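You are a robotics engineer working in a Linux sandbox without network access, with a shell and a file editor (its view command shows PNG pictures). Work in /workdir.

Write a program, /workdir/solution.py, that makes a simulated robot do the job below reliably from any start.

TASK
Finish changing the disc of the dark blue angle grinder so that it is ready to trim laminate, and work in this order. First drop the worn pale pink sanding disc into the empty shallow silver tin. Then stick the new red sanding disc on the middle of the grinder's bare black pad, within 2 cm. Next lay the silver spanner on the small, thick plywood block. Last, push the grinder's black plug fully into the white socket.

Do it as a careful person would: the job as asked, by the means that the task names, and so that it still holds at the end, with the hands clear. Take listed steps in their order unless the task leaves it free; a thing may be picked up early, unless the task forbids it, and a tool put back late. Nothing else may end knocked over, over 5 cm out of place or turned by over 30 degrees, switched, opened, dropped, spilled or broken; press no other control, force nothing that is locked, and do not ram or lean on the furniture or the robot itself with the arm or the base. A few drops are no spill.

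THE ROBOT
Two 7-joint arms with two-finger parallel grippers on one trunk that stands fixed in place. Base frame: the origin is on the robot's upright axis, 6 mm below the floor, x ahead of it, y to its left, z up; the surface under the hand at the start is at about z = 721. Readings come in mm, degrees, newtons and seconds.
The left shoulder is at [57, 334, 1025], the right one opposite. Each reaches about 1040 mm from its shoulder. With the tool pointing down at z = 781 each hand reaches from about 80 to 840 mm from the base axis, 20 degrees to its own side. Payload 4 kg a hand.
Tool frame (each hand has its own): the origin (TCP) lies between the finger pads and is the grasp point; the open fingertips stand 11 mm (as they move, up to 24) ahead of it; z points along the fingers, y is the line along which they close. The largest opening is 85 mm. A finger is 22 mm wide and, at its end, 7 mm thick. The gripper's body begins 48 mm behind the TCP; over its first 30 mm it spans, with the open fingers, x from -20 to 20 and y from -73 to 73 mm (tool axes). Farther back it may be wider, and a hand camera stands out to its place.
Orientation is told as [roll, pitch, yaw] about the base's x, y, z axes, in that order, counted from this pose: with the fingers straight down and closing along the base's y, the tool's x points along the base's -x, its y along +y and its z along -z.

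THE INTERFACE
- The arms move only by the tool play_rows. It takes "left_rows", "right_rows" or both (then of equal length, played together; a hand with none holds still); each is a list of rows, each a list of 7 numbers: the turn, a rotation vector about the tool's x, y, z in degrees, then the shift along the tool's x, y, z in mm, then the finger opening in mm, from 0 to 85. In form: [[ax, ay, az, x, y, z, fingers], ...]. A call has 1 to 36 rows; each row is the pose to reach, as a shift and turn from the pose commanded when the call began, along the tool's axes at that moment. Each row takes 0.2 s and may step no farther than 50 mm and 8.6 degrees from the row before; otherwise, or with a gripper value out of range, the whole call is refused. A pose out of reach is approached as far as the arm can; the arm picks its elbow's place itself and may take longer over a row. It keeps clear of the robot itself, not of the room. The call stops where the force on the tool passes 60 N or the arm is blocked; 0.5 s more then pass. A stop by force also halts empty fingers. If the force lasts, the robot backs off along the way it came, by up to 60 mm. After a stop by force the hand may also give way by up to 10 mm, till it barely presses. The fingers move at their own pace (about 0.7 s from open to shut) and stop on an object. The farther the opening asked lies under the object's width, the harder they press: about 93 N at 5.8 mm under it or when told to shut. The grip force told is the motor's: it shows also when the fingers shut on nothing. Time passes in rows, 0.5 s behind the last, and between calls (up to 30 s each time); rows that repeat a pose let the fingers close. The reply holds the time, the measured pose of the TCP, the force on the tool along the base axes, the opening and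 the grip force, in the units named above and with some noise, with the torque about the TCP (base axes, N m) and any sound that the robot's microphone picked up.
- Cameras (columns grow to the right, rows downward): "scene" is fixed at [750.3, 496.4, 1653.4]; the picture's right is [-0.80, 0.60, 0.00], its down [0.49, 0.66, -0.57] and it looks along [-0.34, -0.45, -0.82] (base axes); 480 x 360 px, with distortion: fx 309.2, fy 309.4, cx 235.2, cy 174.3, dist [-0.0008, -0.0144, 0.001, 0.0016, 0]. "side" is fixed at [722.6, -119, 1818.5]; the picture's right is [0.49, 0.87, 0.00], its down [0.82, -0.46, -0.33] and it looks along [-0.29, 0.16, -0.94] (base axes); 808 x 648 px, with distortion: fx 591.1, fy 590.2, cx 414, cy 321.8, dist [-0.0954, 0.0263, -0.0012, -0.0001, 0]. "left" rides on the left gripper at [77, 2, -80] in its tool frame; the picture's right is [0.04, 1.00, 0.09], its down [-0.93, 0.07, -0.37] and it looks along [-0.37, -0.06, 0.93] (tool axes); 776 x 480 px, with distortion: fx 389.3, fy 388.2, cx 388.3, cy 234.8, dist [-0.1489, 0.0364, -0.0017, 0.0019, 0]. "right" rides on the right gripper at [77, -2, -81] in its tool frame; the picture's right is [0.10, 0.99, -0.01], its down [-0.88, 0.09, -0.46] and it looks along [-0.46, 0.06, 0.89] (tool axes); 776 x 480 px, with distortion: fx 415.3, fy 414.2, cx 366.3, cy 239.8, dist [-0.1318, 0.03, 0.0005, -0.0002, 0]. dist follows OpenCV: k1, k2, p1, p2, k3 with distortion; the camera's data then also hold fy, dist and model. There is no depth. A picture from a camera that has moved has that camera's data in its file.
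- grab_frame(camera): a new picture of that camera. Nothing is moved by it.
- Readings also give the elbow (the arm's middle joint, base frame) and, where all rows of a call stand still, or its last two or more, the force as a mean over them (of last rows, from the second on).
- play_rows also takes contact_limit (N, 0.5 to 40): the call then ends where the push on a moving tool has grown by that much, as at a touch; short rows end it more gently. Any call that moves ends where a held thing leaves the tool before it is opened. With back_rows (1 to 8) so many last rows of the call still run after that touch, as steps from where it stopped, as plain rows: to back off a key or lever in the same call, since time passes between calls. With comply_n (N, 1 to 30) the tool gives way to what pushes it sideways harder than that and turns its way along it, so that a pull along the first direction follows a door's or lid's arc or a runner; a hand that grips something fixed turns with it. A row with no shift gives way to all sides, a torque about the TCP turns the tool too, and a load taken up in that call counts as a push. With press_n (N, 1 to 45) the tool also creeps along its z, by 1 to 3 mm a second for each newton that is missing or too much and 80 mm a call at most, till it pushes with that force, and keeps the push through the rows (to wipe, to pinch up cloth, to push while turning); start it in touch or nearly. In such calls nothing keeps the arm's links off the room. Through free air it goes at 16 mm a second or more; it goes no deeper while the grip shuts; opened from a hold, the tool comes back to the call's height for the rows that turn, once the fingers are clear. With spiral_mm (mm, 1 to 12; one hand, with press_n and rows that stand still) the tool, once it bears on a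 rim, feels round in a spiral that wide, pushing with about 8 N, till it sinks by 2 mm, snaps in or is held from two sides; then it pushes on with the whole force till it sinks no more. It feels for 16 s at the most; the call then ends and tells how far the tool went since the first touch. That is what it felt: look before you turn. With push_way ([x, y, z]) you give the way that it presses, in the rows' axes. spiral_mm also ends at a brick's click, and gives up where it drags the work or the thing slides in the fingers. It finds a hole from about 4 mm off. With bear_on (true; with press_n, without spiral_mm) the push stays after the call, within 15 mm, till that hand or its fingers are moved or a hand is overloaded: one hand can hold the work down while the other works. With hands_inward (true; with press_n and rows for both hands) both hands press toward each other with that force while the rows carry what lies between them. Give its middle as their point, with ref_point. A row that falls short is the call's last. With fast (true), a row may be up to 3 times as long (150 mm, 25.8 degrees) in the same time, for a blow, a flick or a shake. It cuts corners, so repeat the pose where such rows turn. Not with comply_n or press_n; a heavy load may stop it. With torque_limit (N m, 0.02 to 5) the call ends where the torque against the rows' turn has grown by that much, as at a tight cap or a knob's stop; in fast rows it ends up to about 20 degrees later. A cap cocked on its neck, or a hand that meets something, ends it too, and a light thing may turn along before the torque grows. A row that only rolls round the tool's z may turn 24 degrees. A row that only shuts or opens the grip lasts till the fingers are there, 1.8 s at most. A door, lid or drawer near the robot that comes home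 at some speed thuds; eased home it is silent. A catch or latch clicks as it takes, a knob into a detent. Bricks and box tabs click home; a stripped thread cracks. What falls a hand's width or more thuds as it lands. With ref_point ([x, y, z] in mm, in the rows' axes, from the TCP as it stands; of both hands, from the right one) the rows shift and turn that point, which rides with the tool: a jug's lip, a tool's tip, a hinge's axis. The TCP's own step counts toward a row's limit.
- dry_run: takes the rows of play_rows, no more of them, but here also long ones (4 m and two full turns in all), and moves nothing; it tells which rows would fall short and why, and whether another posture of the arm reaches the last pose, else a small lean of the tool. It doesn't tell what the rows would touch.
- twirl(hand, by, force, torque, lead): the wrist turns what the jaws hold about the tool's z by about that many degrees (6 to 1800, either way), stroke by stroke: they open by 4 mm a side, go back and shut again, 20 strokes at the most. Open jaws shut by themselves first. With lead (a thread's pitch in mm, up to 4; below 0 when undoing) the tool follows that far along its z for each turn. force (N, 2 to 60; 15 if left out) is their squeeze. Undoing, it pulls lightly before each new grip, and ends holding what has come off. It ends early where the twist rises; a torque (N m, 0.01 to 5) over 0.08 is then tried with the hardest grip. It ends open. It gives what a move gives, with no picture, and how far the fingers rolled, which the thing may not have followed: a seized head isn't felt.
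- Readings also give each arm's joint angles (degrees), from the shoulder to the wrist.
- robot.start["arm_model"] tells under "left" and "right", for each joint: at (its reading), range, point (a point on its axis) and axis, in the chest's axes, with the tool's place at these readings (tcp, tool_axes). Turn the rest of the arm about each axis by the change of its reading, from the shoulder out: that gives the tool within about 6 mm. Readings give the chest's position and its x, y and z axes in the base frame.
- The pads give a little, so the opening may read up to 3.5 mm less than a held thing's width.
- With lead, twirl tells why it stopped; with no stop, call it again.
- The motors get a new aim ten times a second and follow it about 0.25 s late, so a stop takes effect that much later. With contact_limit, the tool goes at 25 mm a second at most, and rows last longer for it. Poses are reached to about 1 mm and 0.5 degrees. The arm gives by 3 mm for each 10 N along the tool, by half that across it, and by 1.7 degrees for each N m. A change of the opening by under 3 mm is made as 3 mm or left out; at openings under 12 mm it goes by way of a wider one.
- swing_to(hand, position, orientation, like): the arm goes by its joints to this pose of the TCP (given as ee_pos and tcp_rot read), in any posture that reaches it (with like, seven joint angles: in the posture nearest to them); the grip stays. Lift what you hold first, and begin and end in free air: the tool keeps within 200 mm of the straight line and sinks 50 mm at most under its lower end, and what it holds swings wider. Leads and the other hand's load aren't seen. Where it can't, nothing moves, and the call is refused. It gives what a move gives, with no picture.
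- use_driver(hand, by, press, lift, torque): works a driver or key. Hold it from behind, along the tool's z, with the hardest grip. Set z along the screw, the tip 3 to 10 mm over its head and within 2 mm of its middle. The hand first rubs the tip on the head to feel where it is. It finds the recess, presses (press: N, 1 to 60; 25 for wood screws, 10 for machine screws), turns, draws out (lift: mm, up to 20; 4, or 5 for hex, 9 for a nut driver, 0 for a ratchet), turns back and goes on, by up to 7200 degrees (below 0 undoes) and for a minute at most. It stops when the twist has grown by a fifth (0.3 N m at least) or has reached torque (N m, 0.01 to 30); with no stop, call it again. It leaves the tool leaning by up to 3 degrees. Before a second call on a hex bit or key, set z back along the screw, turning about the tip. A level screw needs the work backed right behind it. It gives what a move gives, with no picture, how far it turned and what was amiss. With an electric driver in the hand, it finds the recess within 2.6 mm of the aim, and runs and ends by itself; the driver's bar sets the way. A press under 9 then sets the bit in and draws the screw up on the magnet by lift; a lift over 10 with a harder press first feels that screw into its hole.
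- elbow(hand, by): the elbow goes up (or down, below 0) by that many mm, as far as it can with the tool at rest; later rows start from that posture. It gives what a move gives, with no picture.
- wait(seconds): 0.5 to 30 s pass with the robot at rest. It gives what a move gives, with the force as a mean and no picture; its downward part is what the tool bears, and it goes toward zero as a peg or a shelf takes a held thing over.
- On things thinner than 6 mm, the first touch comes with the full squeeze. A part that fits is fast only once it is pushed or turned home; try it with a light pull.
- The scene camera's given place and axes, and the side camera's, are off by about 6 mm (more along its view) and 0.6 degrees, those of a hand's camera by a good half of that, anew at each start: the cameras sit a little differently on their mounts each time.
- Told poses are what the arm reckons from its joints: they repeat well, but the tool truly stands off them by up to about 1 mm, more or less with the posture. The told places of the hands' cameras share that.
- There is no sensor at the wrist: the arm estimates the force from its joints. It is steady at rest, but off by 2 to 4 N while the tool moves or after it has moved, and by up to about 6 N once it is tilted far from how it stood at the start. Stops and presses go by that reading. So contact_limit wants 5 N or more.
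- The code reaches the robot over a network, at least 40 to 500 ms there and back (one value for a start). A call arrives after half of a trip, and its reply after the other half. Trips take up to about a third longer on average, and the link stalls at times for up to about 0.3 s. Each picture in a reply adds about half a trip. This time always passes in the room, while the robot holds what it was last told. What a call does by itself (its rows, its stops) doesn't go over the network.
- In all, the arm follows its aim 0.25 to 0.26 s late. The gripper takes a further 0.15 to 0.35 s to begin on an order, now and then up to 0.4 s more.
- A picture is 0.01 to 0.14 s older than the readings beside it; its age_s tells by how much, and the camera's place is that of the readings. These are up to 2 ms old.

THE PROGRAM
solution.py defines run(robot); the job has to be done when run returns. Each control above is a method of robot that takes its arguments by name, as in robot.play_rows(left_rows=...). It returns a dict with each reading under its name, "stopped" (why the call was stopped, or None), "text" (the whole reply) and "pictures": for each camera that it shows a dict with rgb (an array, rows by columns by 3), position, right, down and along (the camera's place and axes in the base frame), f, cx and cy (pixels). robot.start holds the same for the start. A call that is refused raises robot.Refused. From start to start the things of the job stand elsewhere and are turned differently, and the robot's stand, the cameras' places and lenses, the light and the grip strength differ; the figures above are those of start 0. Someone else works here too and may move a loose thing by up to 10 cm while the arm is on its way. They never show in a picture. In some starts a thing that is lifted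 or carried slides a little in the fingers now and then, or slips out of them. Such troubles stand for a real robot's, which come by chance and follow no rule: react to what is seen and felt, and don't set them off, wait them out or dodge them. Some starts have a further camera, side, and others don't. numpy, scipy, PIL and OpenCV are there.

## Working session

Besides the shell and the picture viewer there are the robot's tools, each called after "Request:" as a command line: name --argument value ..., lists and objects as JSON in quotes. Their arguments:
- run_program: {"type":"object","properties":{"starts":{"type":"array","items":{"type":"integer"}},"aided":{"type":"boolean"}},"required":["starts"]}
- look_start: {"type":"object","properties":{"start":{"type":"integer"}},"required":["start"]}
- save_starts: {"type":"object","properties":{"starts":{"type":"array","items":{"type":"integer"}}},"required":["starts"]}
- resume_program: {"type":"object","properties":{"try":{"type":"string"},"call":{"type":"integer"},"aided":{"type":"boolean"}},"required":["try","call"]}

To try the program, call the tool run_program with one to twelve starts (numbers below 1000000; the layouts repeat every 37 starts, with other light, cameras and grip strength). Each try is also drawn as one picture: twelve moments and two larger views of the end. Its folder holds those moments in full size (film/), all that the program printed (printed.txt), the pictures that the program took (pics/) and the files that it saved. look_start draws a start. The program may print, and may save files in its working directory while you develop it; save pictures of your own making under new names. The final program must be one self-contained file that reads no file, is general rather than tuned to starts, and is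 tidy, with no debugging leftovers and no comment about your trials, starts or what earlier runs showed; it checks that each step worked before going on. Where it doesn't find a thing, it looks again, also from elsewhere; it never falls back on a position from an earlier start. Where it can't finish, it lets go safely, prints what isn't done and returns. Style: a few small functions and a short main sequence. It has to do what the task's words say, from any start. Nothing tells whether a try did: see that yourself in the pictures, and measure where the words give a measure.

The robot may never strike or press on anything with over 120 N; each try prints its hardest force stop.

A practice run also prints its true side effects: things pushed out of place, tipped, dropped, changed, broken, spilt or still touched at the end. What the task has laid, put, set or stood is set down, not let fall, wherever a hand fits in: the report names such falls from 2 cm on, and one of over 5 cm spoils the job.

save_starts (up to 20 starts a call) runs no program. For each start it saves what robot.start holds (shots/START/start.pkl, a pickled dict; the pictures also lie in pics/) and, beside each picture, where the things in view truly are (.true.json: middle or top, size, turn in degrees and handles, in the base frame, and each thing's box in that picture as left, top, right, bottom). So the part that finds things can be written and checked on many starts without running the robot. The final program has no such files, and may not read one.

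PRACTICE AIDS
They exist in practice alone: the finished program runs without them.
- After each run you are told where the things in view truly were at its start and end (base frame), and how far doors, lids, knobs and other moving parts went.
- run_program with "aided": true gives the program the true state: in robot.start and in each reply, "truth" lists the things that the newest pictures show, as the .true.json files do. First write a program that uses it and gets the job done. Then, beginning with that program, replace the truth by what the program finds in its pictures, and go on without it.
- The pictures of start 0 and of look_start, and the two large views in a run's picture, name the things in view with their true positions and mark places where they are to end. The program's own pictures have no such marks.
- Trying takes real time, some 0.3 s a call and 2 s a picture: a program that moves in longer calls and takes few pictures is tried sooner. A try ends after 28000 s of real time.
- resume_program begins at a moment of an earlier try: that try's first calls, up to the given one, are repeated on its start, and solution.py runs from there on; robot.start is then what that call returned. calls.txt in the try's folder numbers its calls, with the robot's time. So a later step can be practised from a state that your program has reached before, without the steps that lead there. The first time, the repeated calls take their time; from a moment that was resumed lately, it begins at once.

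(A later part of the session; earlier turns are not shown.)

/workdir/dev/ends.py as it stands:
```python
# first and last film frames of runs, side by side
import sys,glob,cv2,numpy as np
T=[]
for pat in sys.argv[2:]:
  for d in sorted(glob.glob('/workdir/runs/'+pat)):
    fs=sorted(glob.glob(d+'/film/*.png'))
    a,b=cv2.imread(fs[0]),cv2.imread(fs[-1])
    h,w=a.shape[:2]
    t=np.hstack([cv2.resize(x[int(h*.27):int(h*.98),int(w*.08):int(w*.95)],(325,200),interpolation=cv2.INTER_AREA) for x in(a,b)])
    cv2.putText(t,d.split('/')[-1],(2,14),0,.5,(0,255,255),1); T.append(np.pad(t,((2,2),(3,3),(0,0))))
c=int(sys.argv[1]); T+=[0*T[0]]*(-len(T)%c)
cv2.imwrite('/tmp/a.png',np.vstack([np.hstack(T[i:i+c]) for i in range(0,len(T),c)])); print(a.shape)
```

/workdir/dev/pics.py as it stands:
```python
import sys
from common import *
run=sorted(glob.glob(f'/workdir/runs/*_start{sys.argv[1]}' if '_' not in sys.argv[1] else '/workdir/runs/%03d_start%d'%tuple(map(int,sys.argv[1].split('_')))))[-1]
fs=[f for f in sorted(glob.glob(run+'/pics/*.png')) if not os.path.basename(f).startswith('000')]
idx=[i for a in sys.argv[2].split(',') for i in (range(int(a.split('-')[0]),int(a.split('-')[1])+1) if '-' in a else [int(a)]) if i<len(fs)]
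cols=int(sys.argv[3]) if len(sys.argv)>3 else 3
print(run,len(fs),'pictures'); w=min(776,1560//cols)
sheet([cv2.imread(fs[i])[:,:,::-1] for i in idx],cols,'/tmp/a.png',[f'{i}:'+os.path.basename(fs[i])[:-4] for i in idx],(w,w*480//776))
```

Request:
run_program --starts '[148,149,150,151,152,153,154,155,156,157,158,159]'

```text
start 148: the program ran to its end; ended at 505 s after 200 calls; force stops 0; side effects: spanner was dropped, not set down; picture: runs/069_start148/film.png
truly, at the start (base frame, mm): used sanding disc middle [503.0, -62.0, 835.0], turned 97.0 degrees; shallow tin middle [728.0, -24.0, 746.0], turned -179.0 degrees; new coarse disc middle [473.0, 122.0, 788.0], turned 97.0 degrees; grinder pad face top [616.0, 422.0, 817.0], turned 97.0 degrees; spanner middle [671.0, 134.0, 725.0], turned -13.0 degrees; plywood block middle [378.0, 264.0, 729.0], turned -35.0 degrees; grinder plug middle [486.0, -461.0, 741.0], turned 149.0 degrees; socket middle [400.0, -367.0, 751.0], turned 97.0 degrees; glue spreader middle [553.0, 275.0, 986.0], turned 149.0 degrees; cut-off glue bottle middle [553.0, 275.0, 853.0], turned 124.0 degrees; small wax polish tin middle [473.0, 122.0, 754.0], turned 97.0 degrees; wood stain tin middle [522.0, -55.0, 778.0], turned 97.0 degrees; grinder cord middle [358.0, 254.0, 731.0]; claw hammer middle [565.0, -349.0, 735.0], turned 104.0 degrees; grinder switch middle [527.0, 379.0, 750.0], slid to 0.0 (shut 0.0, open 10.0); grinder pad middle [616.0, 422.0, 811.0], turned to 0.0 degrees (shut 0.0, open 360.0)
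truly, at the end (base frame, mm): used sanding disc middle [731.0, -24.0, 726.0], turned 77.0 degrees; shallow tin middle [728.0, -24.0, 746.0], turned -179.0 degrees; new coarse disc middle [612.0, 422.0, 818.0], turned 49.0 degrees; grinder pad face top [616.0, 422.0, 817.0], turned 96.0 degrees; spanner middle [382.0, 263.0, 741.0], turned -34.0 degrees; plywood block middle [376.0, 262.0, 729.0], turned -36.0 degrees; grinder plug middle [400.0, -367.0, 765.0], turned 97.0 degrees; socket middle [400.0, -367.0, 751.0], turned 97.0 degrees; glue spreader middle [553.0, 275.0, 986.0], turned 149.0 degrees; cut-off glue bottle middle [553.0, 275.0, 853.0], turned 124.0 degrees; grinder pad middle [616.0, 422.0, 811.0], turned to -0.1 degrees (shut 0.0, open 360.0); angle grinder middle [501.0, 409.0, 756.0], turned 7.0 degrees; grinder switch middle [527.0, 379.0, 750.0], slid to 0.0 (shut 0.0, open 10.0); flat file middle [549.0, 495.0, 723.0], turned -171.0 degrees
truly, parts that move: grinder switch slides from 0 (shut) to 10 (open) mm: 0 at the start, 0 to 0 on the way, 0 at the end; grinder pad turns from 0 (shut) to 360 (open) degrees: 0 at the start, -0.2 to 0 on the way, -0.1 at the end

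start 149: the program ran to its end; ended at 689 s after 256 calls; force stops 0; side effects: none; picture: runs/069_start149/film.png
truly, at the start (base frame, mm): used sanding disc middle [540.0, -113.0, 821.0], turned 89.0 degrees; shallow tin middle [757.0, -128.0, 734.0], turned 75.0 degrees; new coarse disc middle [536.0, 71.0, 777.0], turned 89.0 degrees; grinder pad face top [716.0, 343.0, 804.0], turned 89.0 degrees; spanner middle [680.0, 30.0, 714.0], turned 13.0 degrees; plywood block middle [442.0, 202.0, 719.0], turned 84.0 degrees; grinder plug middle [438.0, -158.0, 730.0], turned 142.0 degrees; socket middle [399.0, -395.0, 739.0], turned 89.0 degrees; glue spreader middle [706.0, 200.0, 977.0], turned 149.0 degrees; wood stain tin middle [560.0, -108.0, 765.0], turned 89.0 degrees; claw hammer middle [562.0, -400.0, 725.0], turned 96.0 degrees; cut-off glue bottle middle [706.0, 200.0, 843.0], turned 124.0 degrees; laminate chip middle [651.0, -297.0, 711.0], turned 141.0 degrees; grinder switch middle [623.0, 314.0, 738.0], slid to 0.0 (shut 0.0, open 10.0); grinder cord middle [418.0, 286.0, 712.0]; small wax polish tin middle [536.0, 71.0, 743.0], turned 89.0 degrees
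truly, at the end (base frame, mm): used sanding disc middle [765.0, -126.0, 714.0], turned 96.0 degrees; shallow tin middle [762.0, -129.0, 734.0], turned 75.0 degrees; new coarse disc middle [709.0, 344.0, 805.0], turned 39.0 degrees; grinder pad face top [716.0, 343.0, 804.0], turned 89.0 degrees; spanner middle [441.0, 201.0, 731.0], turned 84.0 degrees; plywood block middle [442.0, 204.0, 719.0], turned 85.0 degrees; grinder plug middle [399.0, -395.0, 753.0], turned 89.0 degrees; socket middle [399.0, -395.0, 739.0], turned 89.0 degrees; glue spreader middle [706.0, 200.0, 977.0], turned 149.0 degrees
truly, parts that move: grinder switch slides from 0 (shut) to 10 (open) mm: 0 at the start, 0 to 0 on the way, 0 at the end; grinder pad turns from 0 (shut) to 360 (open) degrees: 0 at the start, 0 to 1.2 on the way, 0.3 at the end

start 150: the program ran to its end; ended at 570 s after 209 calls; force stops 0; side effects: none; picture: runs/069_start150/film.png
truly, at the start (base frame, mm): used sanding disc middle [535.0, -134.0, 818.0], turned 95.0 degrees; shallow tin middle [741.0, -133.0, 731.0], turned 175.0 degrees; new coarse disc middle [512.0, 46.0, 776.0], turned 95.0 degrees; grinder pad face top [660.0, 334.0, 801.0], turned 95.0 degrees; spanner middle [718.0, 35.0, 711.0], turned -149.0 degrees; plywood block middle [437.0, 188.0, 715.0], turned -44.0 degrees; grinder plug middle [488.0, -202.0, 727.0], turned -19.0 degrees; socket middle [425.0, -427.0, 736.0], turned 95.0 degrees; glue spreader middle [652.0, 144.0, 963.0], turned 103.0 degrees; cut-off glue bottle middle [652.0, 144.0, 835.0], turned 78.0 degrees; grinder switch middle [572.0, 295.0, 735.0], slid to 0.0 (shut 0.0, open 10.0); grinder pad middle [660.0, 334.0, 795.0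], turned to 0.0 degrees (shut 0.0, open 360.0); angle grinder middle [548.0, 325.0, 741.0], turned 5.0 degrees; small wax polish tin middle [512.0, 46.0, 741.0], turned 95.0 degrees; wood stain tin middle [554.0, -128.0, 762.0], turned 95.0 degrees; grinder cord middle [383.0, 215.0, 716.0]
truly, at the end (base frame, mm): used sanding disc middle [746.0, -130.0, 712.0], turned 94.0 degrees; shallow tin middle [741.0, -133.0, 731.0], turned 175.0 degrees; new coarse disc middle [658.0, 333.0, 801.0], turned 39.0 degrees; grinder pad face top [660.0, 334.0, 801.0], turned 97.0 degrees; spanner middle [434.0, 189.0, 726.0], turned 137.0 degrees; plywood block middle [438.0, 188.0, 715.0], turned -43.0 degrees; grinder plug middle [425.0, -427.0, 750.0], turned -85.0 degrees; socket middle [425.0, -427.0, 736.0], turned 95.0 degrees; glue spreader middle [652.0, 144.0, 963.0], turned 103.0 degrees; grinder pad middle [660.0, 334.0, 795.0], turned to 1.9 degrees (shut 0.0, open 360.0)
truly, parts that move: grinder switch slides from 0 (shut) to 10 (open) mm: 0 at the start, 0 to 0 on the way, 0 at the end; grinder pad turns from 0 (shut) to 360 (open) degrees: 0 at the start, 0 to 1.9 on the way, 1.9 at the end

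start 151: the program ran to its end; ended at 552 s after 219 calls; force stops 0; side effects: none; picture: runs/069_start151/film.png
truly, at the start (base frame, mm): used sanding disc middle [591.0, -128.0, 923.0], turned 93.0 degrees; shallow tin middle [796.0, -110.0, 825.0], turned -94.0 degrees; new coarse disc middle [570.0, 77.0, 878.0], turned 93.0 degrees; grinder pad face top [748.0, 400.0, 904.0], turned 93.0 degrees; spanner middle [819.0, 71.0, 802.0], turned -96.0 degrees; plywood block middle [508.0, 190.0, 807.0], turned -176.0 degrees; grinder plug middle [516.0, -243.0, 821.0], turned 42.0 degrees; socket middle [459.0, -459.0, 832.0], turned 93.0 degrees; glue spreader middle [695.0, 175.0, 1098.0], turned 164.0 degrees; grinder cord middle [455.0, 258.0, 806.0]; wood stain tin middle [614.0, -122.0, 860.0], turned 93.0 degrees; cut-off glue bottle middle [695.0, 175.0, 948.0], turned 139.0 degrees; small wax polish tin middle [570.0, 77.0, 838.0], turned 93.0 degrees; claw hammer middle [643.0, -450.0, 814.0], turned 100.0 degrees; grinder switch middle [646.0, 358.0, 830.0], slid to 0.0 (shut 0.0, open 12.0); angle grinder middle [620.0, 392.0, 836.0], turned 3.0 degrees
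truly, at the end (base frame, mm): used sanding disc middle [795.0, -109.0, 803.0], turned 104.0 degrees; shallow tin middle [796.0, -110.0, 825.0], turned -94.0 degrees; new coarse disc middle [745.0, 401.0, 905.0], turned 67.0 degrees; grinder pad face top [748.0, 400.0, 904.0], turned 98.0 degrees; spanner middle [504.0, 188.0, 820.0], turned 170.0 degrees; plywood block middle [508.0, 190.0, 807.0], turned -176.0 degrees; grinder plug middle [459.0, -459.0, 846.0], turned 93.0 degrees; socket middle [459.0, -459.0, 832.0], turned 93.0 degrees; angle grinder middle [620.0, 392.0, 836.0], turned 3.0 degrees; grinder switch middle [646.0, 358.0, 830.0], slid to 0.0 (shut 0.0, open 12.0); glue spreader middle [695.0, 175.0, 1098.0], turned 164.0 degrees; grinder cord middle [460.0, 236.0, 806.0]; claw hammer middle [643.0, -450.0, 814.0], turned 100.0 degrees; grinder pad middle [748.0, 400.0, 898.0], turned to 4.9 degrees (shut 0.0, open 360.0); flat file middle [684.0, 519.0, 800.0], turned -174.0 degrees
truly, parts that move: grinder switch slides from 0 (shut) to 12 (open) mm: 0 at the start, 0 to 0 on the way, 0 at the end; grinder pad turns from 0 (shut) to 360 (open) degrees: 0 at the start, 0 to 4.9 on the way, 4.9 at the end

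start 152: the program ran to its end; ended at 459 s after 188 calls; force stops 0; side effects: none; picture: runs/069_start152/film.png
truly, at the start (base frame, mm): used sanding disc middle [522.0, -124.0, 813.0], turned 87.0 degrees; shallow tin middle [724.0, -160.0, 726.0], turned -99.0 degrees; new coarse disc middle [525.0, 59.0, 773.0], turned 87.0 degrees; grinder pad face top [715.0, 324.0, 796.0], turned 87.0 degrees; spanner middle [680.0, 11.0, 705.0], turned 47.0 degrees; plywood block middle [484.0, 191.0, 710.0], turned 165.0 degrees; grinder plug middle [434.0, -456.0, 722.0], turned -169.0 degrees; socket middle [370.0, -401.0, 731.0], turned 87.0 degrees; glue spreader middle [713.0, 212.0, 950.0], turned 146.0 degrees; small wax polish tin middle [525.0, 59.0, 737.0], turned 87.0 degrees; claw hammer middle [533.0, -412.0, 717.0], turned 93.0 degrees; wood stain tin middle [542.0, -121.0, 757.0], turned 87.0 degrees; cut-off glue bottle middle [713.0, 212.0, 825.0], turned 121.0 degrees; laminate chip middle [620.0, -324.0, 703.0], turned 169.0 degrees; grinder switch middle [621.0, 298.0, 730.0], slid to 0.0 (shut 0.0, open 10.0); angle grinder middle [602.0, 331.0, 736.0], turned -3.0 degrees
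truly, at the end (base frame, mm): used sanding disc middle [727.0, -160.0, 707.0], turned 98.0 degrees; shallow tin middle [724.0, -160.0, 726.0], turned -99.0 degrees; new coarse disc middle [720.0, 324.0, 797.0], turned 149.0 degrees; grinder pad face top [715.0, 324.0, 796.0], turned 89.0 degrees; spanner middle [485.0, 192.0, 721.0], turned -15.0 degrees; plywood block middle [484.0, 191.0, 710.0], turned 165.0 degrees; grinder plug middle [370.0, -402.0, 745.0], turned -93.0 degrees; socket middle [370.0, -401.0, 731.0], turned 87.0 degrees; glue spreader middle [713.0, 212.0, 950.0], turned 146.0 degrees
truly, parts that move: grinder switch slides from 0 (shut) to 10 (open) mm: 0 at the start, 0 to 0 on the way, 0 at the end; grinder pad turns from 0 (shut) to 360 (open) degrees: 0 at the start, 0 to 2.4 on the way, 2.4 at the end

start 153: the program ran to its end; ended at 672 s after 253 calls; force stops 0; side effects: none; picture: runs/069_start153/film.png
truly, at the start (base frame, mm): used sanding disc middle [535.0, -63.0, 897.0], turned 94.0 degrees; shallow tin middle [781.0, 39.0, 801.0], turned 4.0 degrees; new coarse disc middle [510.0, 138.0, 850.0], turned 94.0 degrees; grinder pad face top [678.0, 458.0, 878.0], turned 94.0 degrees; spanner middle [790.0, 162.0, 778.0], turned 171.0 degrees; plywood block middle [410.0, 291.0, 783.0], turned -77.0 degrees; grinder plug middle [462.0, -82.0, 796.0], turned 75.0 degrees; socket middle [411.0, -390.0, 808.0], turned 94.0 degrees; glue spreader middle [688.0, 292.0, 1052.0], turned 131.0 degrees; wood stain tin middle [557.0, -56.0, 835.0], turned 94.0 degrees; cut-off glue bottle middle [688.0, 292.0, 912.0], turned 106.0 degrees; grinder cord middle [393.0, 342.0, 788.0]; small wax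 polish tin middle [510.0, 138.0, 812.0], turned 94.0 degrees; grinder switch middle [580.0, 416.0, 805.0], slid to 0.0 (shut 0.0, open 11.0); claw hammer middle [591.0, -377.0, 790.0], turned 101.0 degrees; angle grinder middle [553.0, 449.0, 812.0], turned 4.0 degrees
truly, at the end (base frame, mm): used sanding disc middle [783.0, 39.0, 779.0], turned 64.0 degrees; shallow tin middle [781.0, 39.0, 801.0], turned 4.0 degrees; new coarse disc middle [675.0, 460.0, 879.0], turned 42.0 degrees; grinder pad face top [678.0, 458.0, 878.0], turned 94.0 degrees; spanner middle [409.0, 288.0, 795.0], turned 103.0 degrees; plywood block middle [411.0, 293.0, 783.0], turned -76.0 degrees; grinder plug middle [411.0, -390.0, 822.0], turned -86.0 degrees; socket middle [411.0, -390.0, 808.0], turned 94.0 degrees; glue spreader middle [688.0, 292.0, 1052.0], turned 131.0 degrees; angle grinder middle [553.0, 449.0, 812.0], turned 4.0 degrees; grinder pad middle [678.0, 458.0, 872.0], turned to -0.4 degrees (shut 0.0, open 360.0); grinder switch middle [580.0, 416.0, 805.0], slid to 0.0 (shut 0.0, open 11.0); cut-off glue bottle middle [688.0, 292.0, 912.0], turned 106.0 degrees; grinder cord middle [349.0, 301.0, 780.0]; flat file middle [617.0, 538.0, 776.0], turned -167.0 degrees; claw hammer middle [591.0, -377.0, 790.0], turned 101.0 degrees
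truly, parts that move: grinder switch slides from 0 (shut) to 11 (open) mm: 0 at the start, 0 to 0 on the way, 0 at the end; grinder pad turns from 0 (shut) to 360 (open) degrees: 0 at the start, -1 to 0 on the way, -0.4 at the end; spindle lock button slides from 0 (shut) to 4 (open) mm: -0 at the start, -0 to -0 on the way, -0 at the end

start 154: the program ran to its end; ended at 463 s after 184 calls; force stops 0; side effects: none; picture: runs/069_start154/film.png
truly, at the start (base frame, mm): used sanding disc middle [540.0, -166.0, 839.0], turned 85.0 degrees; shallow tin middle [783.0, -145.0, 750.0], turned -10.0 degrees; new coarse disc middle [548.0, 21.0, 793.0], turned 85.0 degrees; grinder pad face top [750.0, 287.0, 822.0], turned 85.0 degrees; spanner middle [648.0, -81.0, 729.0], turned -104.0 degrees; plywood block middle [518.0, 165.0, 734.0], turned 39.0 degrees; grinder plug middle [422.0, -293.0, 746.0], turned -14.0 degrees; socket middle [376.0, -444.0, 756.0], turned 85.0 degrees; glue spreader middle [710.0, 124.0, 972.0], turned 163.0 degrees; wood stain tin middle [560.0, -163.0, 782.0], turned 85.0 degrees; claw hammer middle [543.0, -461.0, 739.0], turned 92.0 degrees; grinder cord middle [440.0, 202.0, 733.0]; small wax polish tin middle [548.0, 21.0, 759.0], turned 85.0 degrees; cut-off glue bottle middle [710.0, 124.0, 848.0], turned 138.0 degrees; laminate chip middle [635.0, -364.0, 726.0], turned -168.0 degrees; amber screw tub middle [707.0, -307.0, 763.0], turned 129.0 degrees
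truly, at the end (base frame, mm): used sanding disc middle [787.0, -143.0, 730.0], turned 102.0 degrees; shallow tin middle [783.0, -145.0, 750.0], turned -10.0 degrees; new coarse disc middle [747.0, 287.0, 822.0], turned 85.0 degrees; grinder pad face top [750.0, 287.0, 822.0], turned 85.0 degrees; spanner middle [519.0, 164.0, 746.0], turned -140.0 degrees; plywood block middle [518.0, 165.0, 734.0], turned 39.0 degrees; grinder plug middle [376.0, -445.0, 769.0], turned -95.0 degrees; socket middle [376.0, -444.0, 756.0], turned 85.0 degrees; claw hammer middle [543.0, -461.0, 739.0], turned 92.0 degrees
truly, parts that move: grinder switch slides from 0 (shut) to 11 (open) mm: 0 at the start, 0 to 0 on the way, 0 at the end; grinder pad turns from 0 (shut) to 360 (open) degrees: 0 at the start, -0.1 to 0 on the way, -0.1 at the end

start 155: the program ran to its end; ended at 472 s after 184 calls; force stops 0; side effects: none; picture: runs/069_start155/film.png
truly, at the start (base frame, mm): used sanding disc middle [538.0, -132.0, 814.0], turned 94.0 degrees; shallow tin middle [771.0, -134.0, 727.0], turned 3.0 degrees; new coarse disc middle [516.0, 48.0, 766.0], turned 94.0 degrees; grinder pad face top [668.0, 332.0, 797.0], turned 94.0 degrees; spanner middle [701.0, 16.0, 707.0], turned -135.0 degrees; plywood block middle [478.0, 222.0, 711.0], turned -168.0 degrees; grinder plug middle [475.0, -287.0, 724.0], turned -86.0 degrees; socket middle [424.0, -423.0, 732.0], turned 94.0 degrees; glue spreader middle [701.0, 212.0, 941.0], turned 116.0 degrees; wood stain tin middle [556.0, -126.0, 758.0], turned 94.0 degrees; cut-off glue bottle middle [701.0, 212.0, 822.0], turned 91.0 degrees; small wax polish tin middle [516.0, 48.0, 735.0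], turned 94.0 degrees; grinder switch middle [580.0, 295.0, 731.0], slid to 0.0 (shut 0.0, open 10.0); grinder pad middle [668.0, 332.0, 791.0], turned to 0.0 degrees (shut 0.0, open 360.0); claw hammer middle [584.0, -413.0, 717.0], turned 101.0 degrees; angle grinder middle [557.0, 324.0, 737.0], turned 4.0 degrees
truly, at the end (base frame, mm): used sanding disc middle [775.0, -133.0, 708.0], turned 103.0 degrees; shallow tin middle [771.0, -134.0, 727.0], turned 3.0 degrees; new coarse disc middle [671.0, 333.0, 797.0], turned 147.0 degrees; grinder pad face top [668.0, 332.0, 797.0], turned 95.0 degrees; spanner middle [478.0, 220.0, 722.0], turned -167.0 degrees; plywood block middle [479.0, 222.0, 711.0], turned -168.0 degrees; grinder plug middle [424.0, -423.0, 746.0], turned -86.0 degrees; socket middle [424.0, -423.0, 732.0], turned 94.0 degrees; glue spreader middle [701.0, 212.0, 941.0], turned 116.0 degrees
truly, parts that move: grinder switch slides from 0 (shut) to 10 (open) mm: 0 at the start, 0 to 0 on the way, 0 at the end; grinder pad turns from 0 (shut) to 360 (open) degrees: 0 at the start, -0.3 to 0.9 on the way, 0.9 at the end

start 156: the program ran to its end; ended at 472 s after 182 calls; force stops 0; side effects: none; picture: runs/069_start156/film.png
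truly, at the start (base frame, mm): used sanding disc middle [575.0, -71.0, 888.0], turned 93.0 degrees; shallow tin middle [751.0, -70.0, 793.0], turned 92.0 degrees; new coarse disc middle [556.0, 130.0, 840.0], turned 93.0 degrees; grinder pad face top [731.0, 442.0, 870.0], turned 93.0 degrees; spanner middle [789.0, 136.0, 770.0], turned -149.0 degrees; plywood block middle [504.0, 266.0, 775.0], turned -136.0 degrees; grinder plug middle [458.0, -285.0, 788.0], turned 145.0 degrees; socket middle [443.0, -392.0, 799.0], turned 93.0 degrees; glue spreader middle [731.0, 323.0, 1066.0], turned 169.0 degrees; cut-off glue bottle middle [731.0, 323.0, 916.0], turned 144.0 degrees; small wax polish tin middle [556.0, 130.0, 803.0], turned 93.0 degrees; grinder cord middle [438.0, 337.0, 775.0]; grinder switch middle [632.0, 403.0, 797.0], slid to 0.0 (shut 0.0, open 11.0); angle grinder middle [607.0, 436.0, 804.0], turned 3.0 degrees; wood stain tin middle [597.0, -64.0, 827.0], turned 93.0 degrees; grinder pad middle [731.0, 442.0, 863.0], turned to 0.0 degrees (shut 0.0, open 360.0)
truly, at the end (base frame, mm): used sanding disc middle [755.0, -73.0, 771.0], turned 52.0 degrees; shallow tin middle [751.0, -70.0, 793.0], turned 92.0 degrees; new coarse disc middle [730.0, 442.0, 870.0], turned 53.0 degrees; grinder pad face top [731.0, 442.0, 870.0], turned 104.0 degrees; spanner middle [504.0, 265.0, 787.0], turned -135.0 degrees; plywood block middle [504.0, 266.0, 775.0], turned -136.0 degrees; grinder plug middle [443.0, -392.0, 813.0], turned 94.0 degrees; socket middle [443.0, -392.0, 799.0], turned 93.0 degrees; glue spreader middle [731.0, 323.0, 1066.0], turned 169.0 degrees; grinder cord middle [433.0, 305.0, 781.0]; angle grinder middle [607.0, 436.0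, 804.0], turned 3.0 degrees; grinder switch middle [632.0, 403.0, 797.0], slid to 0.0 (shut 0.0, open 11.0); grinder pad middle [731.0, 442.0, 863.0], turned to 11.0 degrees (shut 0.0, open 360.0); cut-off glue bottle middle [731.0, 323.0, 916.0], turned 144.0 degrees; flat file middle [670.0, 512.0, 768.0], turned -179.0 degrees
truly, parts that move: grinder switch slides from 0 (shut) to 11 (open) mm: 0 at the start, 0 to 0 on the way, 0 at the end; grinder pad turns from 0 (shut) to 360 (open) degrees: 0 at the start, 0 to 11 on the way, 11 at the end

start 157: the program ran to its end; ended at 523 s after 201 calls; force stops 0; side effects: none; picture: runs/069_start157/film.png
truly, at the start (base frame, mm): used sanding disc middle [553.0, -124.0, 824.0], turned 95.0 degrees; shallow tin middle [747.0, -136.0, 736.0], turned 20.0 degrees; new coarse disc middle [529.0, 59.0, 780.0], turned 95.0 degrees; grinder pad face top [681.0, 352.0, 807.0], turned 95.0 degrees; spanner middle [660.0, 17.0, 715.0], turned 134.0 degrees; plywood block middle [533.0, 196.0, 720.0], turned 87.0 degrees; grinder plug middle [520.0, -201.0, 732.0], turned -141.0 degrees; socket middle [440.0, -423.0, 741.0], turned 95.0 degrees; glue spreader middle [654.0, 179.0, 952.0], turned 112.0 degrees; wood stain tin middle [572.0, -118.0, 767.0], turned 95.0 degrees; cut-off glue bottle middle [654.0, 179.0, 831.0], turned 87.0 degrees; claw hammer middle [603.0, -411.0, 726.0], turned 102.0 degrees; small wax polish tin middle [529.0, 59.0, 745.0], turned 95.0 degrees; grinder cord middle [394.0, 253.0, 716.0]; laminate chip middle [674.0, -307.0, 712.0], turned -157.0 degrees; grinder switch middle [591.0, 312.0, 740.0], slid to 0.0 (shut 0.0, open 10.0)
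truly, at the end (base frame, mm): used sanding disc middle [751.0, -137.0, 716.0], turned 103.0 degrees; shallow tin middle [747.0, -136.0, 736.0], turned 20.0 degrees; new coarse disc middle [677.0, 351.0, 807.0], turned 36.0 degrees; grinder pad face top [681.0, 352.0, 807.0], turned 95.0 degrees; spanner middle [535.0, 196.0, 731.0], turned 87.0 degrees; plywood block middle [533.0, 196.0, 720.0], turned 87.0 degrees; grinder plug middle [440.0, -423.0, 755.0], turned -85.0 degrees; socket middle [440.0, -423.0, 741.0], turned 95.0 degrees; glue spreader middle [654.0, 179.0, 952.0], turned 112.0 degrees; grinder pad middle [681.0, 352.0, 801.0], turned to -0.0 degrees (shut 0.0, open 360.0)
truly, parts that move: grinder switch slides from 0 (shut) to 10 (open) mm: 0 at the start, 0 to 0 on the way, 0 at the end; grinder pad turns from 0 (shut) to 360 (open) degrees: 0 at the start, 0 to 0 on the way, -0 at the end

start 158: the program ran to its end; ended at 482 s after 195 calls; force stops 0; side effects: none; picture: runs/069_start158/film.png
truly, at the start (base frame, mm): used sanding disc middle [495.0, -109.0, 832.0], turned 91.0 degrees; shallow tin middle [729.0, -60.0, 743.0], turned -159.0 degrees; new coarse disc middle [484.0, 78.0, 786.0], turned 91.0 degrees; grinder pad face top [658.0, 362.0, 815.0], turned 91.0 degrees; spanner middle [636.0, 92.0, 722.0], turned -142.0 degrees; plywood block middle [374.0, 187.0, 727.0], turned -98.0 degrees; grinder plug middle [422.0, -295.0, 739.0], turned 87.0 degrees; socket middle [360.0, -402.0, 749.0], turned 91.0 degrees; glue spreader middle [595.0, 243.0, 992.0], turned 130.0 degrees; claw hammer middle [526.0, -402.0, 732.0], turned 98.0 degrees; cut-off glue bottle middle [595.0, 243.0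, 855.0], turned 105.0 degrees; wood stain tin middle [515.0, -104.0, 775.0], turned 91.0 degrees; laminate chip middle [608.0, -302.0, 719.0], turned -142.0 degrees; amber screw tub middle [682.0, -278.0, 757.0], turned 116.0 degrees; small wax polish tin middle [484.0, 78.0, 752.0], turned 91.0 degrees; grinder cord middle [384.0, 253.0, 733.0]
truly, at the end (base frame, mm): used sanding disc middle [734.0, -58.0, 723.0], turned 51.0 degrees; shallow tin middle [729.0, -60.0, 743.0], turned -159.0 degrees; new coarse disc middle [663.0, 363.0, 816.0], turned 140.0 degrees; grinder pad face top [656.0, 364.0, 815.0], turned 90.0 degrees; spanner middle [374.0, 183.0, 738.0], turned -98.0 degrees; plywood block middle [374.0, 187.0, 727.0], turned -98.0 degrees; grinder plug middle [360.0, -402.0, 762.0], turned 91.0 degrees; socket middle [360.0, -402.0, 749.0], turned 91.0 degrees; glue spreader middle [595.0, 243.0, 992.0], turned 130.0 degrees; cut-off glue bottle middle [595.0, 243.0, 855.0], turned 105.0 degrees; grinder pad middle [656.0, 364.0, 809.0], turned to -1.5 degrees (shut 0.0, open 360.0); angle grinder middle [540.0, 361.0, 754.0], turned 1.0 degrees; grinder switch middle [563.0, 330.0, 747.0], slid to 0.0 (shut 0.0, open 11.0)
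truly, parts that move: grinder pad turns from 0 (shut) to 360 (open) degrees: 0 at the start, -1.5 to 0.7 on the way, -1.5 at the end; grinder switch slides from 0 (shut) to 11 (open) mm: 0 at the start, 0 to 0 on the way, 0 at the end

start 159: the program ran to its end; ended at 434 s after 182 calls; force stops 0; side effects: none; picture: runs/069_start159/film.png
truly, at the start (base frame, mm): used sanding disc middle [509.0, -19.0, 824.0], turned 89.0 degrees; shallow tin middle [742.0, -42.0, 736.0], turned 168.0 degrees; new coarse disc middle [503.0, 165.0, 779.0], turned 89.0 degrees; grinder pad face top [681.0, 441.0, 807.0], turned 89.0 degrees; spanner middle [646.0, 126.0, 715.0], turned 81.0 degrees; plywood block middle [402.0, 206.0, 721.0], turned 90.0 degrees; grinder plug middle [450.0, -116.0, 727.0], turned 124.0 degrees; socket middle [369.0, -305.0, 741.0], turned 89.0 degrees; glue spreader middle [610.0, 340.0, 973.0], turned 152.0 degrees; cut-off glue bottle middle [610.0, 340.0, 842.0], turned 127.0 degrees; wood stain tin middle [529.0, -14.0, 768.0], turned 89.0 degrees; claw hammer middle [533.0, -308.0, 725.0], turned 96.0 degrees; small wax polish tin middle [503.0, 165.0, 745.0], turned 89.0 degrees; amber screw tub middle [677.0, -183.0, 749.0], turned 103.0 degrees; laminate chip middle [617.0, -200.0, 712.0], turned -118.0 degrees; grinder switch middle [589.0, 411.0, 740.0], slid to 0.0 (shut 0.0, open 10.0)
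truly, at the end (base frame, mm): used sanding disc middle [745.0, -42.0, 716.0], turned 49.0 degrees; shallow tin middle [742.0, -42.0, 736.0], turned 168.0 degrees; new coarse disc middle [674.0, 446.0, 807.0], turned 31.0 degrees; grinder pad face top [681.0, 441.0, 807.0], turned 90.0 degrees; spanner middle [401.0, 205.0, 733.0], turned 90.0 degrees; plywood block middle [402.0, 206.0, 721.0], turned 90.0 degrees; grinder plug middle [369.0, -305.0, 755.0], turned 89.0 degrees; socket middle [369.0, -305.0, 741.0], turned 89.0 degrees; glue spreader middle [610.0, 340.0, 973.0], turned 152.0 degrees; cut-off glue bottle middle [610.0, 340.0, 842.0], turned 127.0 degrees; grinder pad middle [681.0, 441.0, 801.0], turned to 0.3 degrees (shut 0.0, open 360.0); angle grinder middle [567.0, 443.0, 746.0], turned -1.0 degrees; grinder switch middle [589.0, 411.0, 740.0], slid to 0.0 (shut 0.0, open 10.0)
truly, parts that move: grinder switch slides from 0 (shut) to 10 (open) mm: 0 at the start, 0 to 0 on the way, 0 at the end; grinder pad turns from 0 (shut) to 360 (open) degrees: 0 at the start, 0 to 0.7 on the way, 0.3 at the end
```

```bash
cd /workdir && python3 dev/ends.py 3 '069*' && cp /tmp/a.png /tmp/b.png; python3 dev/pics.py 69_148 37,38,39,40,41,42,43,44,45 3; sed -n 120,150p runs/069_start148/calls.txt | tr '\n' ';'
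```

```text
(400, 640, 3)
/workdir/runs/069_start148 60 pictures
120 287.7 s play_rows;121 287.9 s grab_frame;122 296.0 s play_rows;123 299.4 s play_rows;124 301.5 s play_rows;125 304.4 s play_rows;126 311.4 s play_rows;127 311.6 s grab_frame;128 313.9 s play_rows;129 315.2 s play_rows;130 317.2 s play_rows;131 318.2 s play_rows;132 320.4 s play_rows;133 323.4 s play_rows;134 323.6 s grab_frame;135 328.0 s play_rows;136 328.2 s grab_frame;137 332.2 s play_rows;138 332.4 s grab_frame;139 335.4 s play_rows;140 342.2 s play_rows;141 342.4 s grab_frame;142 350.4 s play_rows;143 353.8 s play_rows;144 355.8 s play_rows;145 358.6 s play_rows;146 361.3 s play_rows;147 361.5 s grab_frame;148 369.6 s play_rows;149 372.4 s play_rows;150 373.4 s play_rows;
```

View /tmp/b.png

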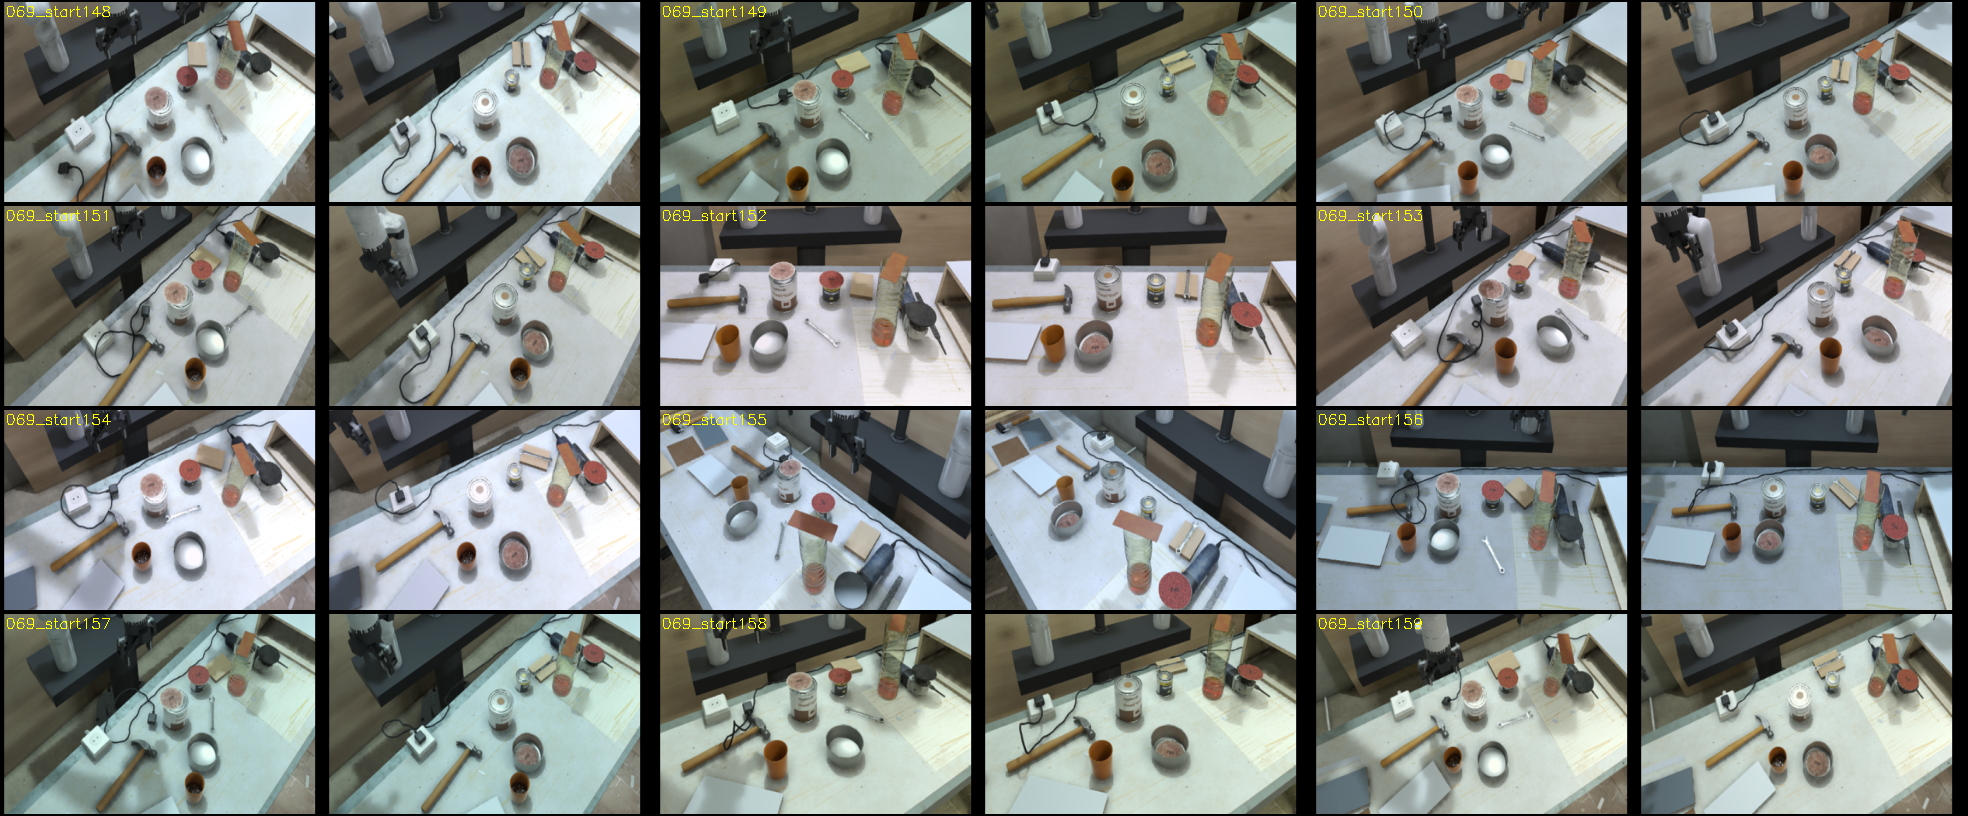

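View /tmp/a.png

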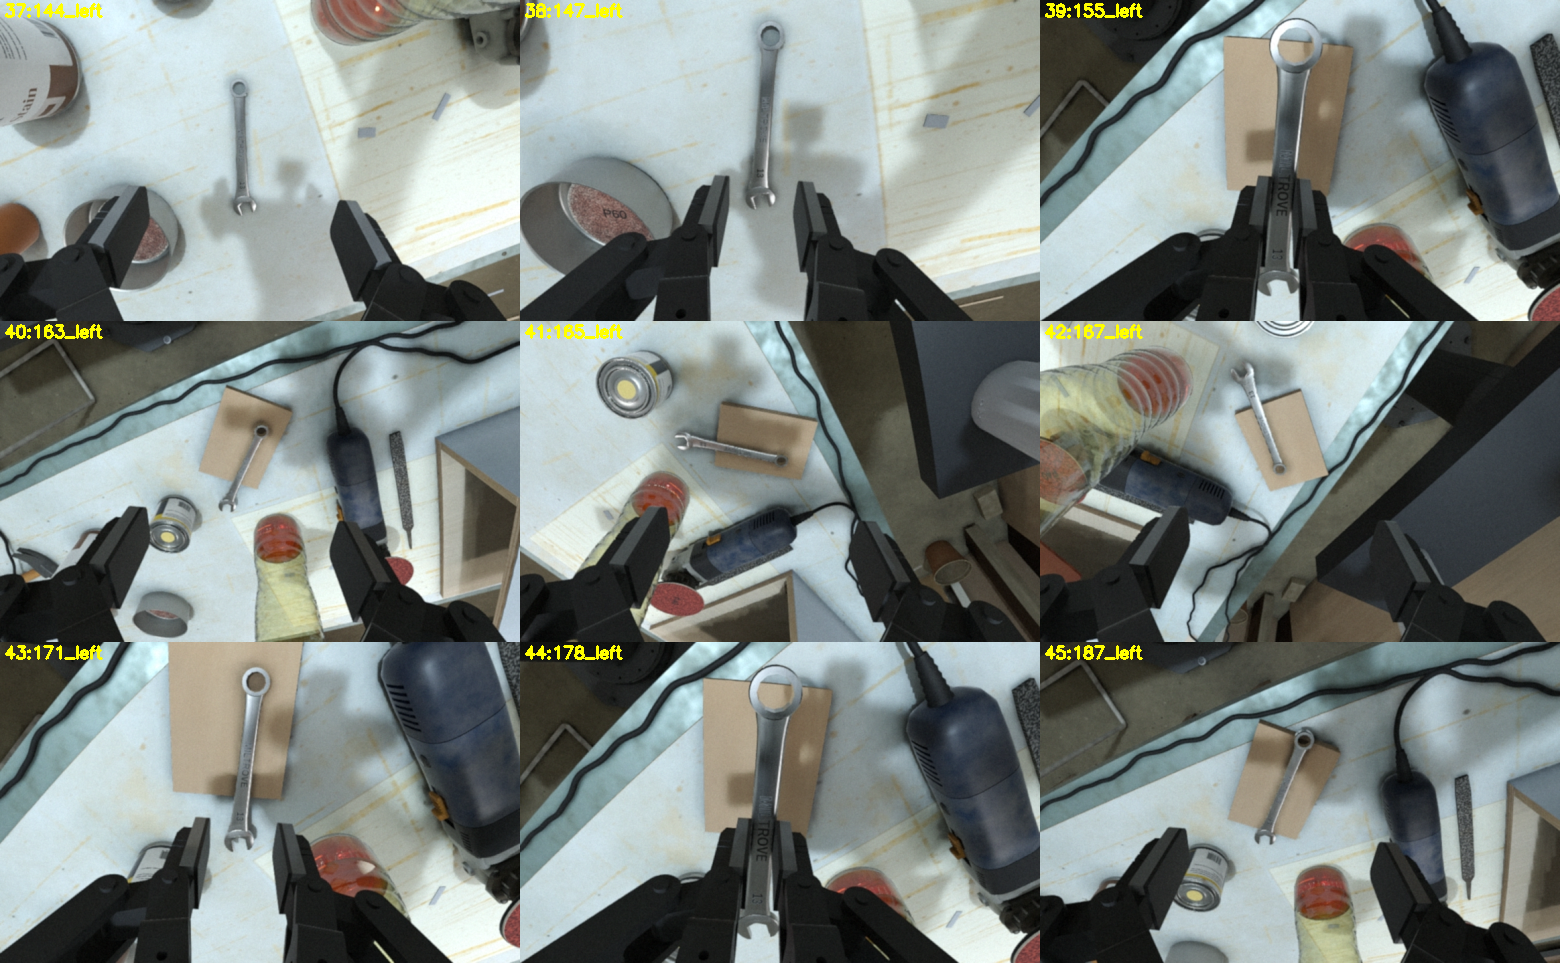

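```bash
cd /workdir && cmp solution.py final_c.py && echo same
```

```text
same
```

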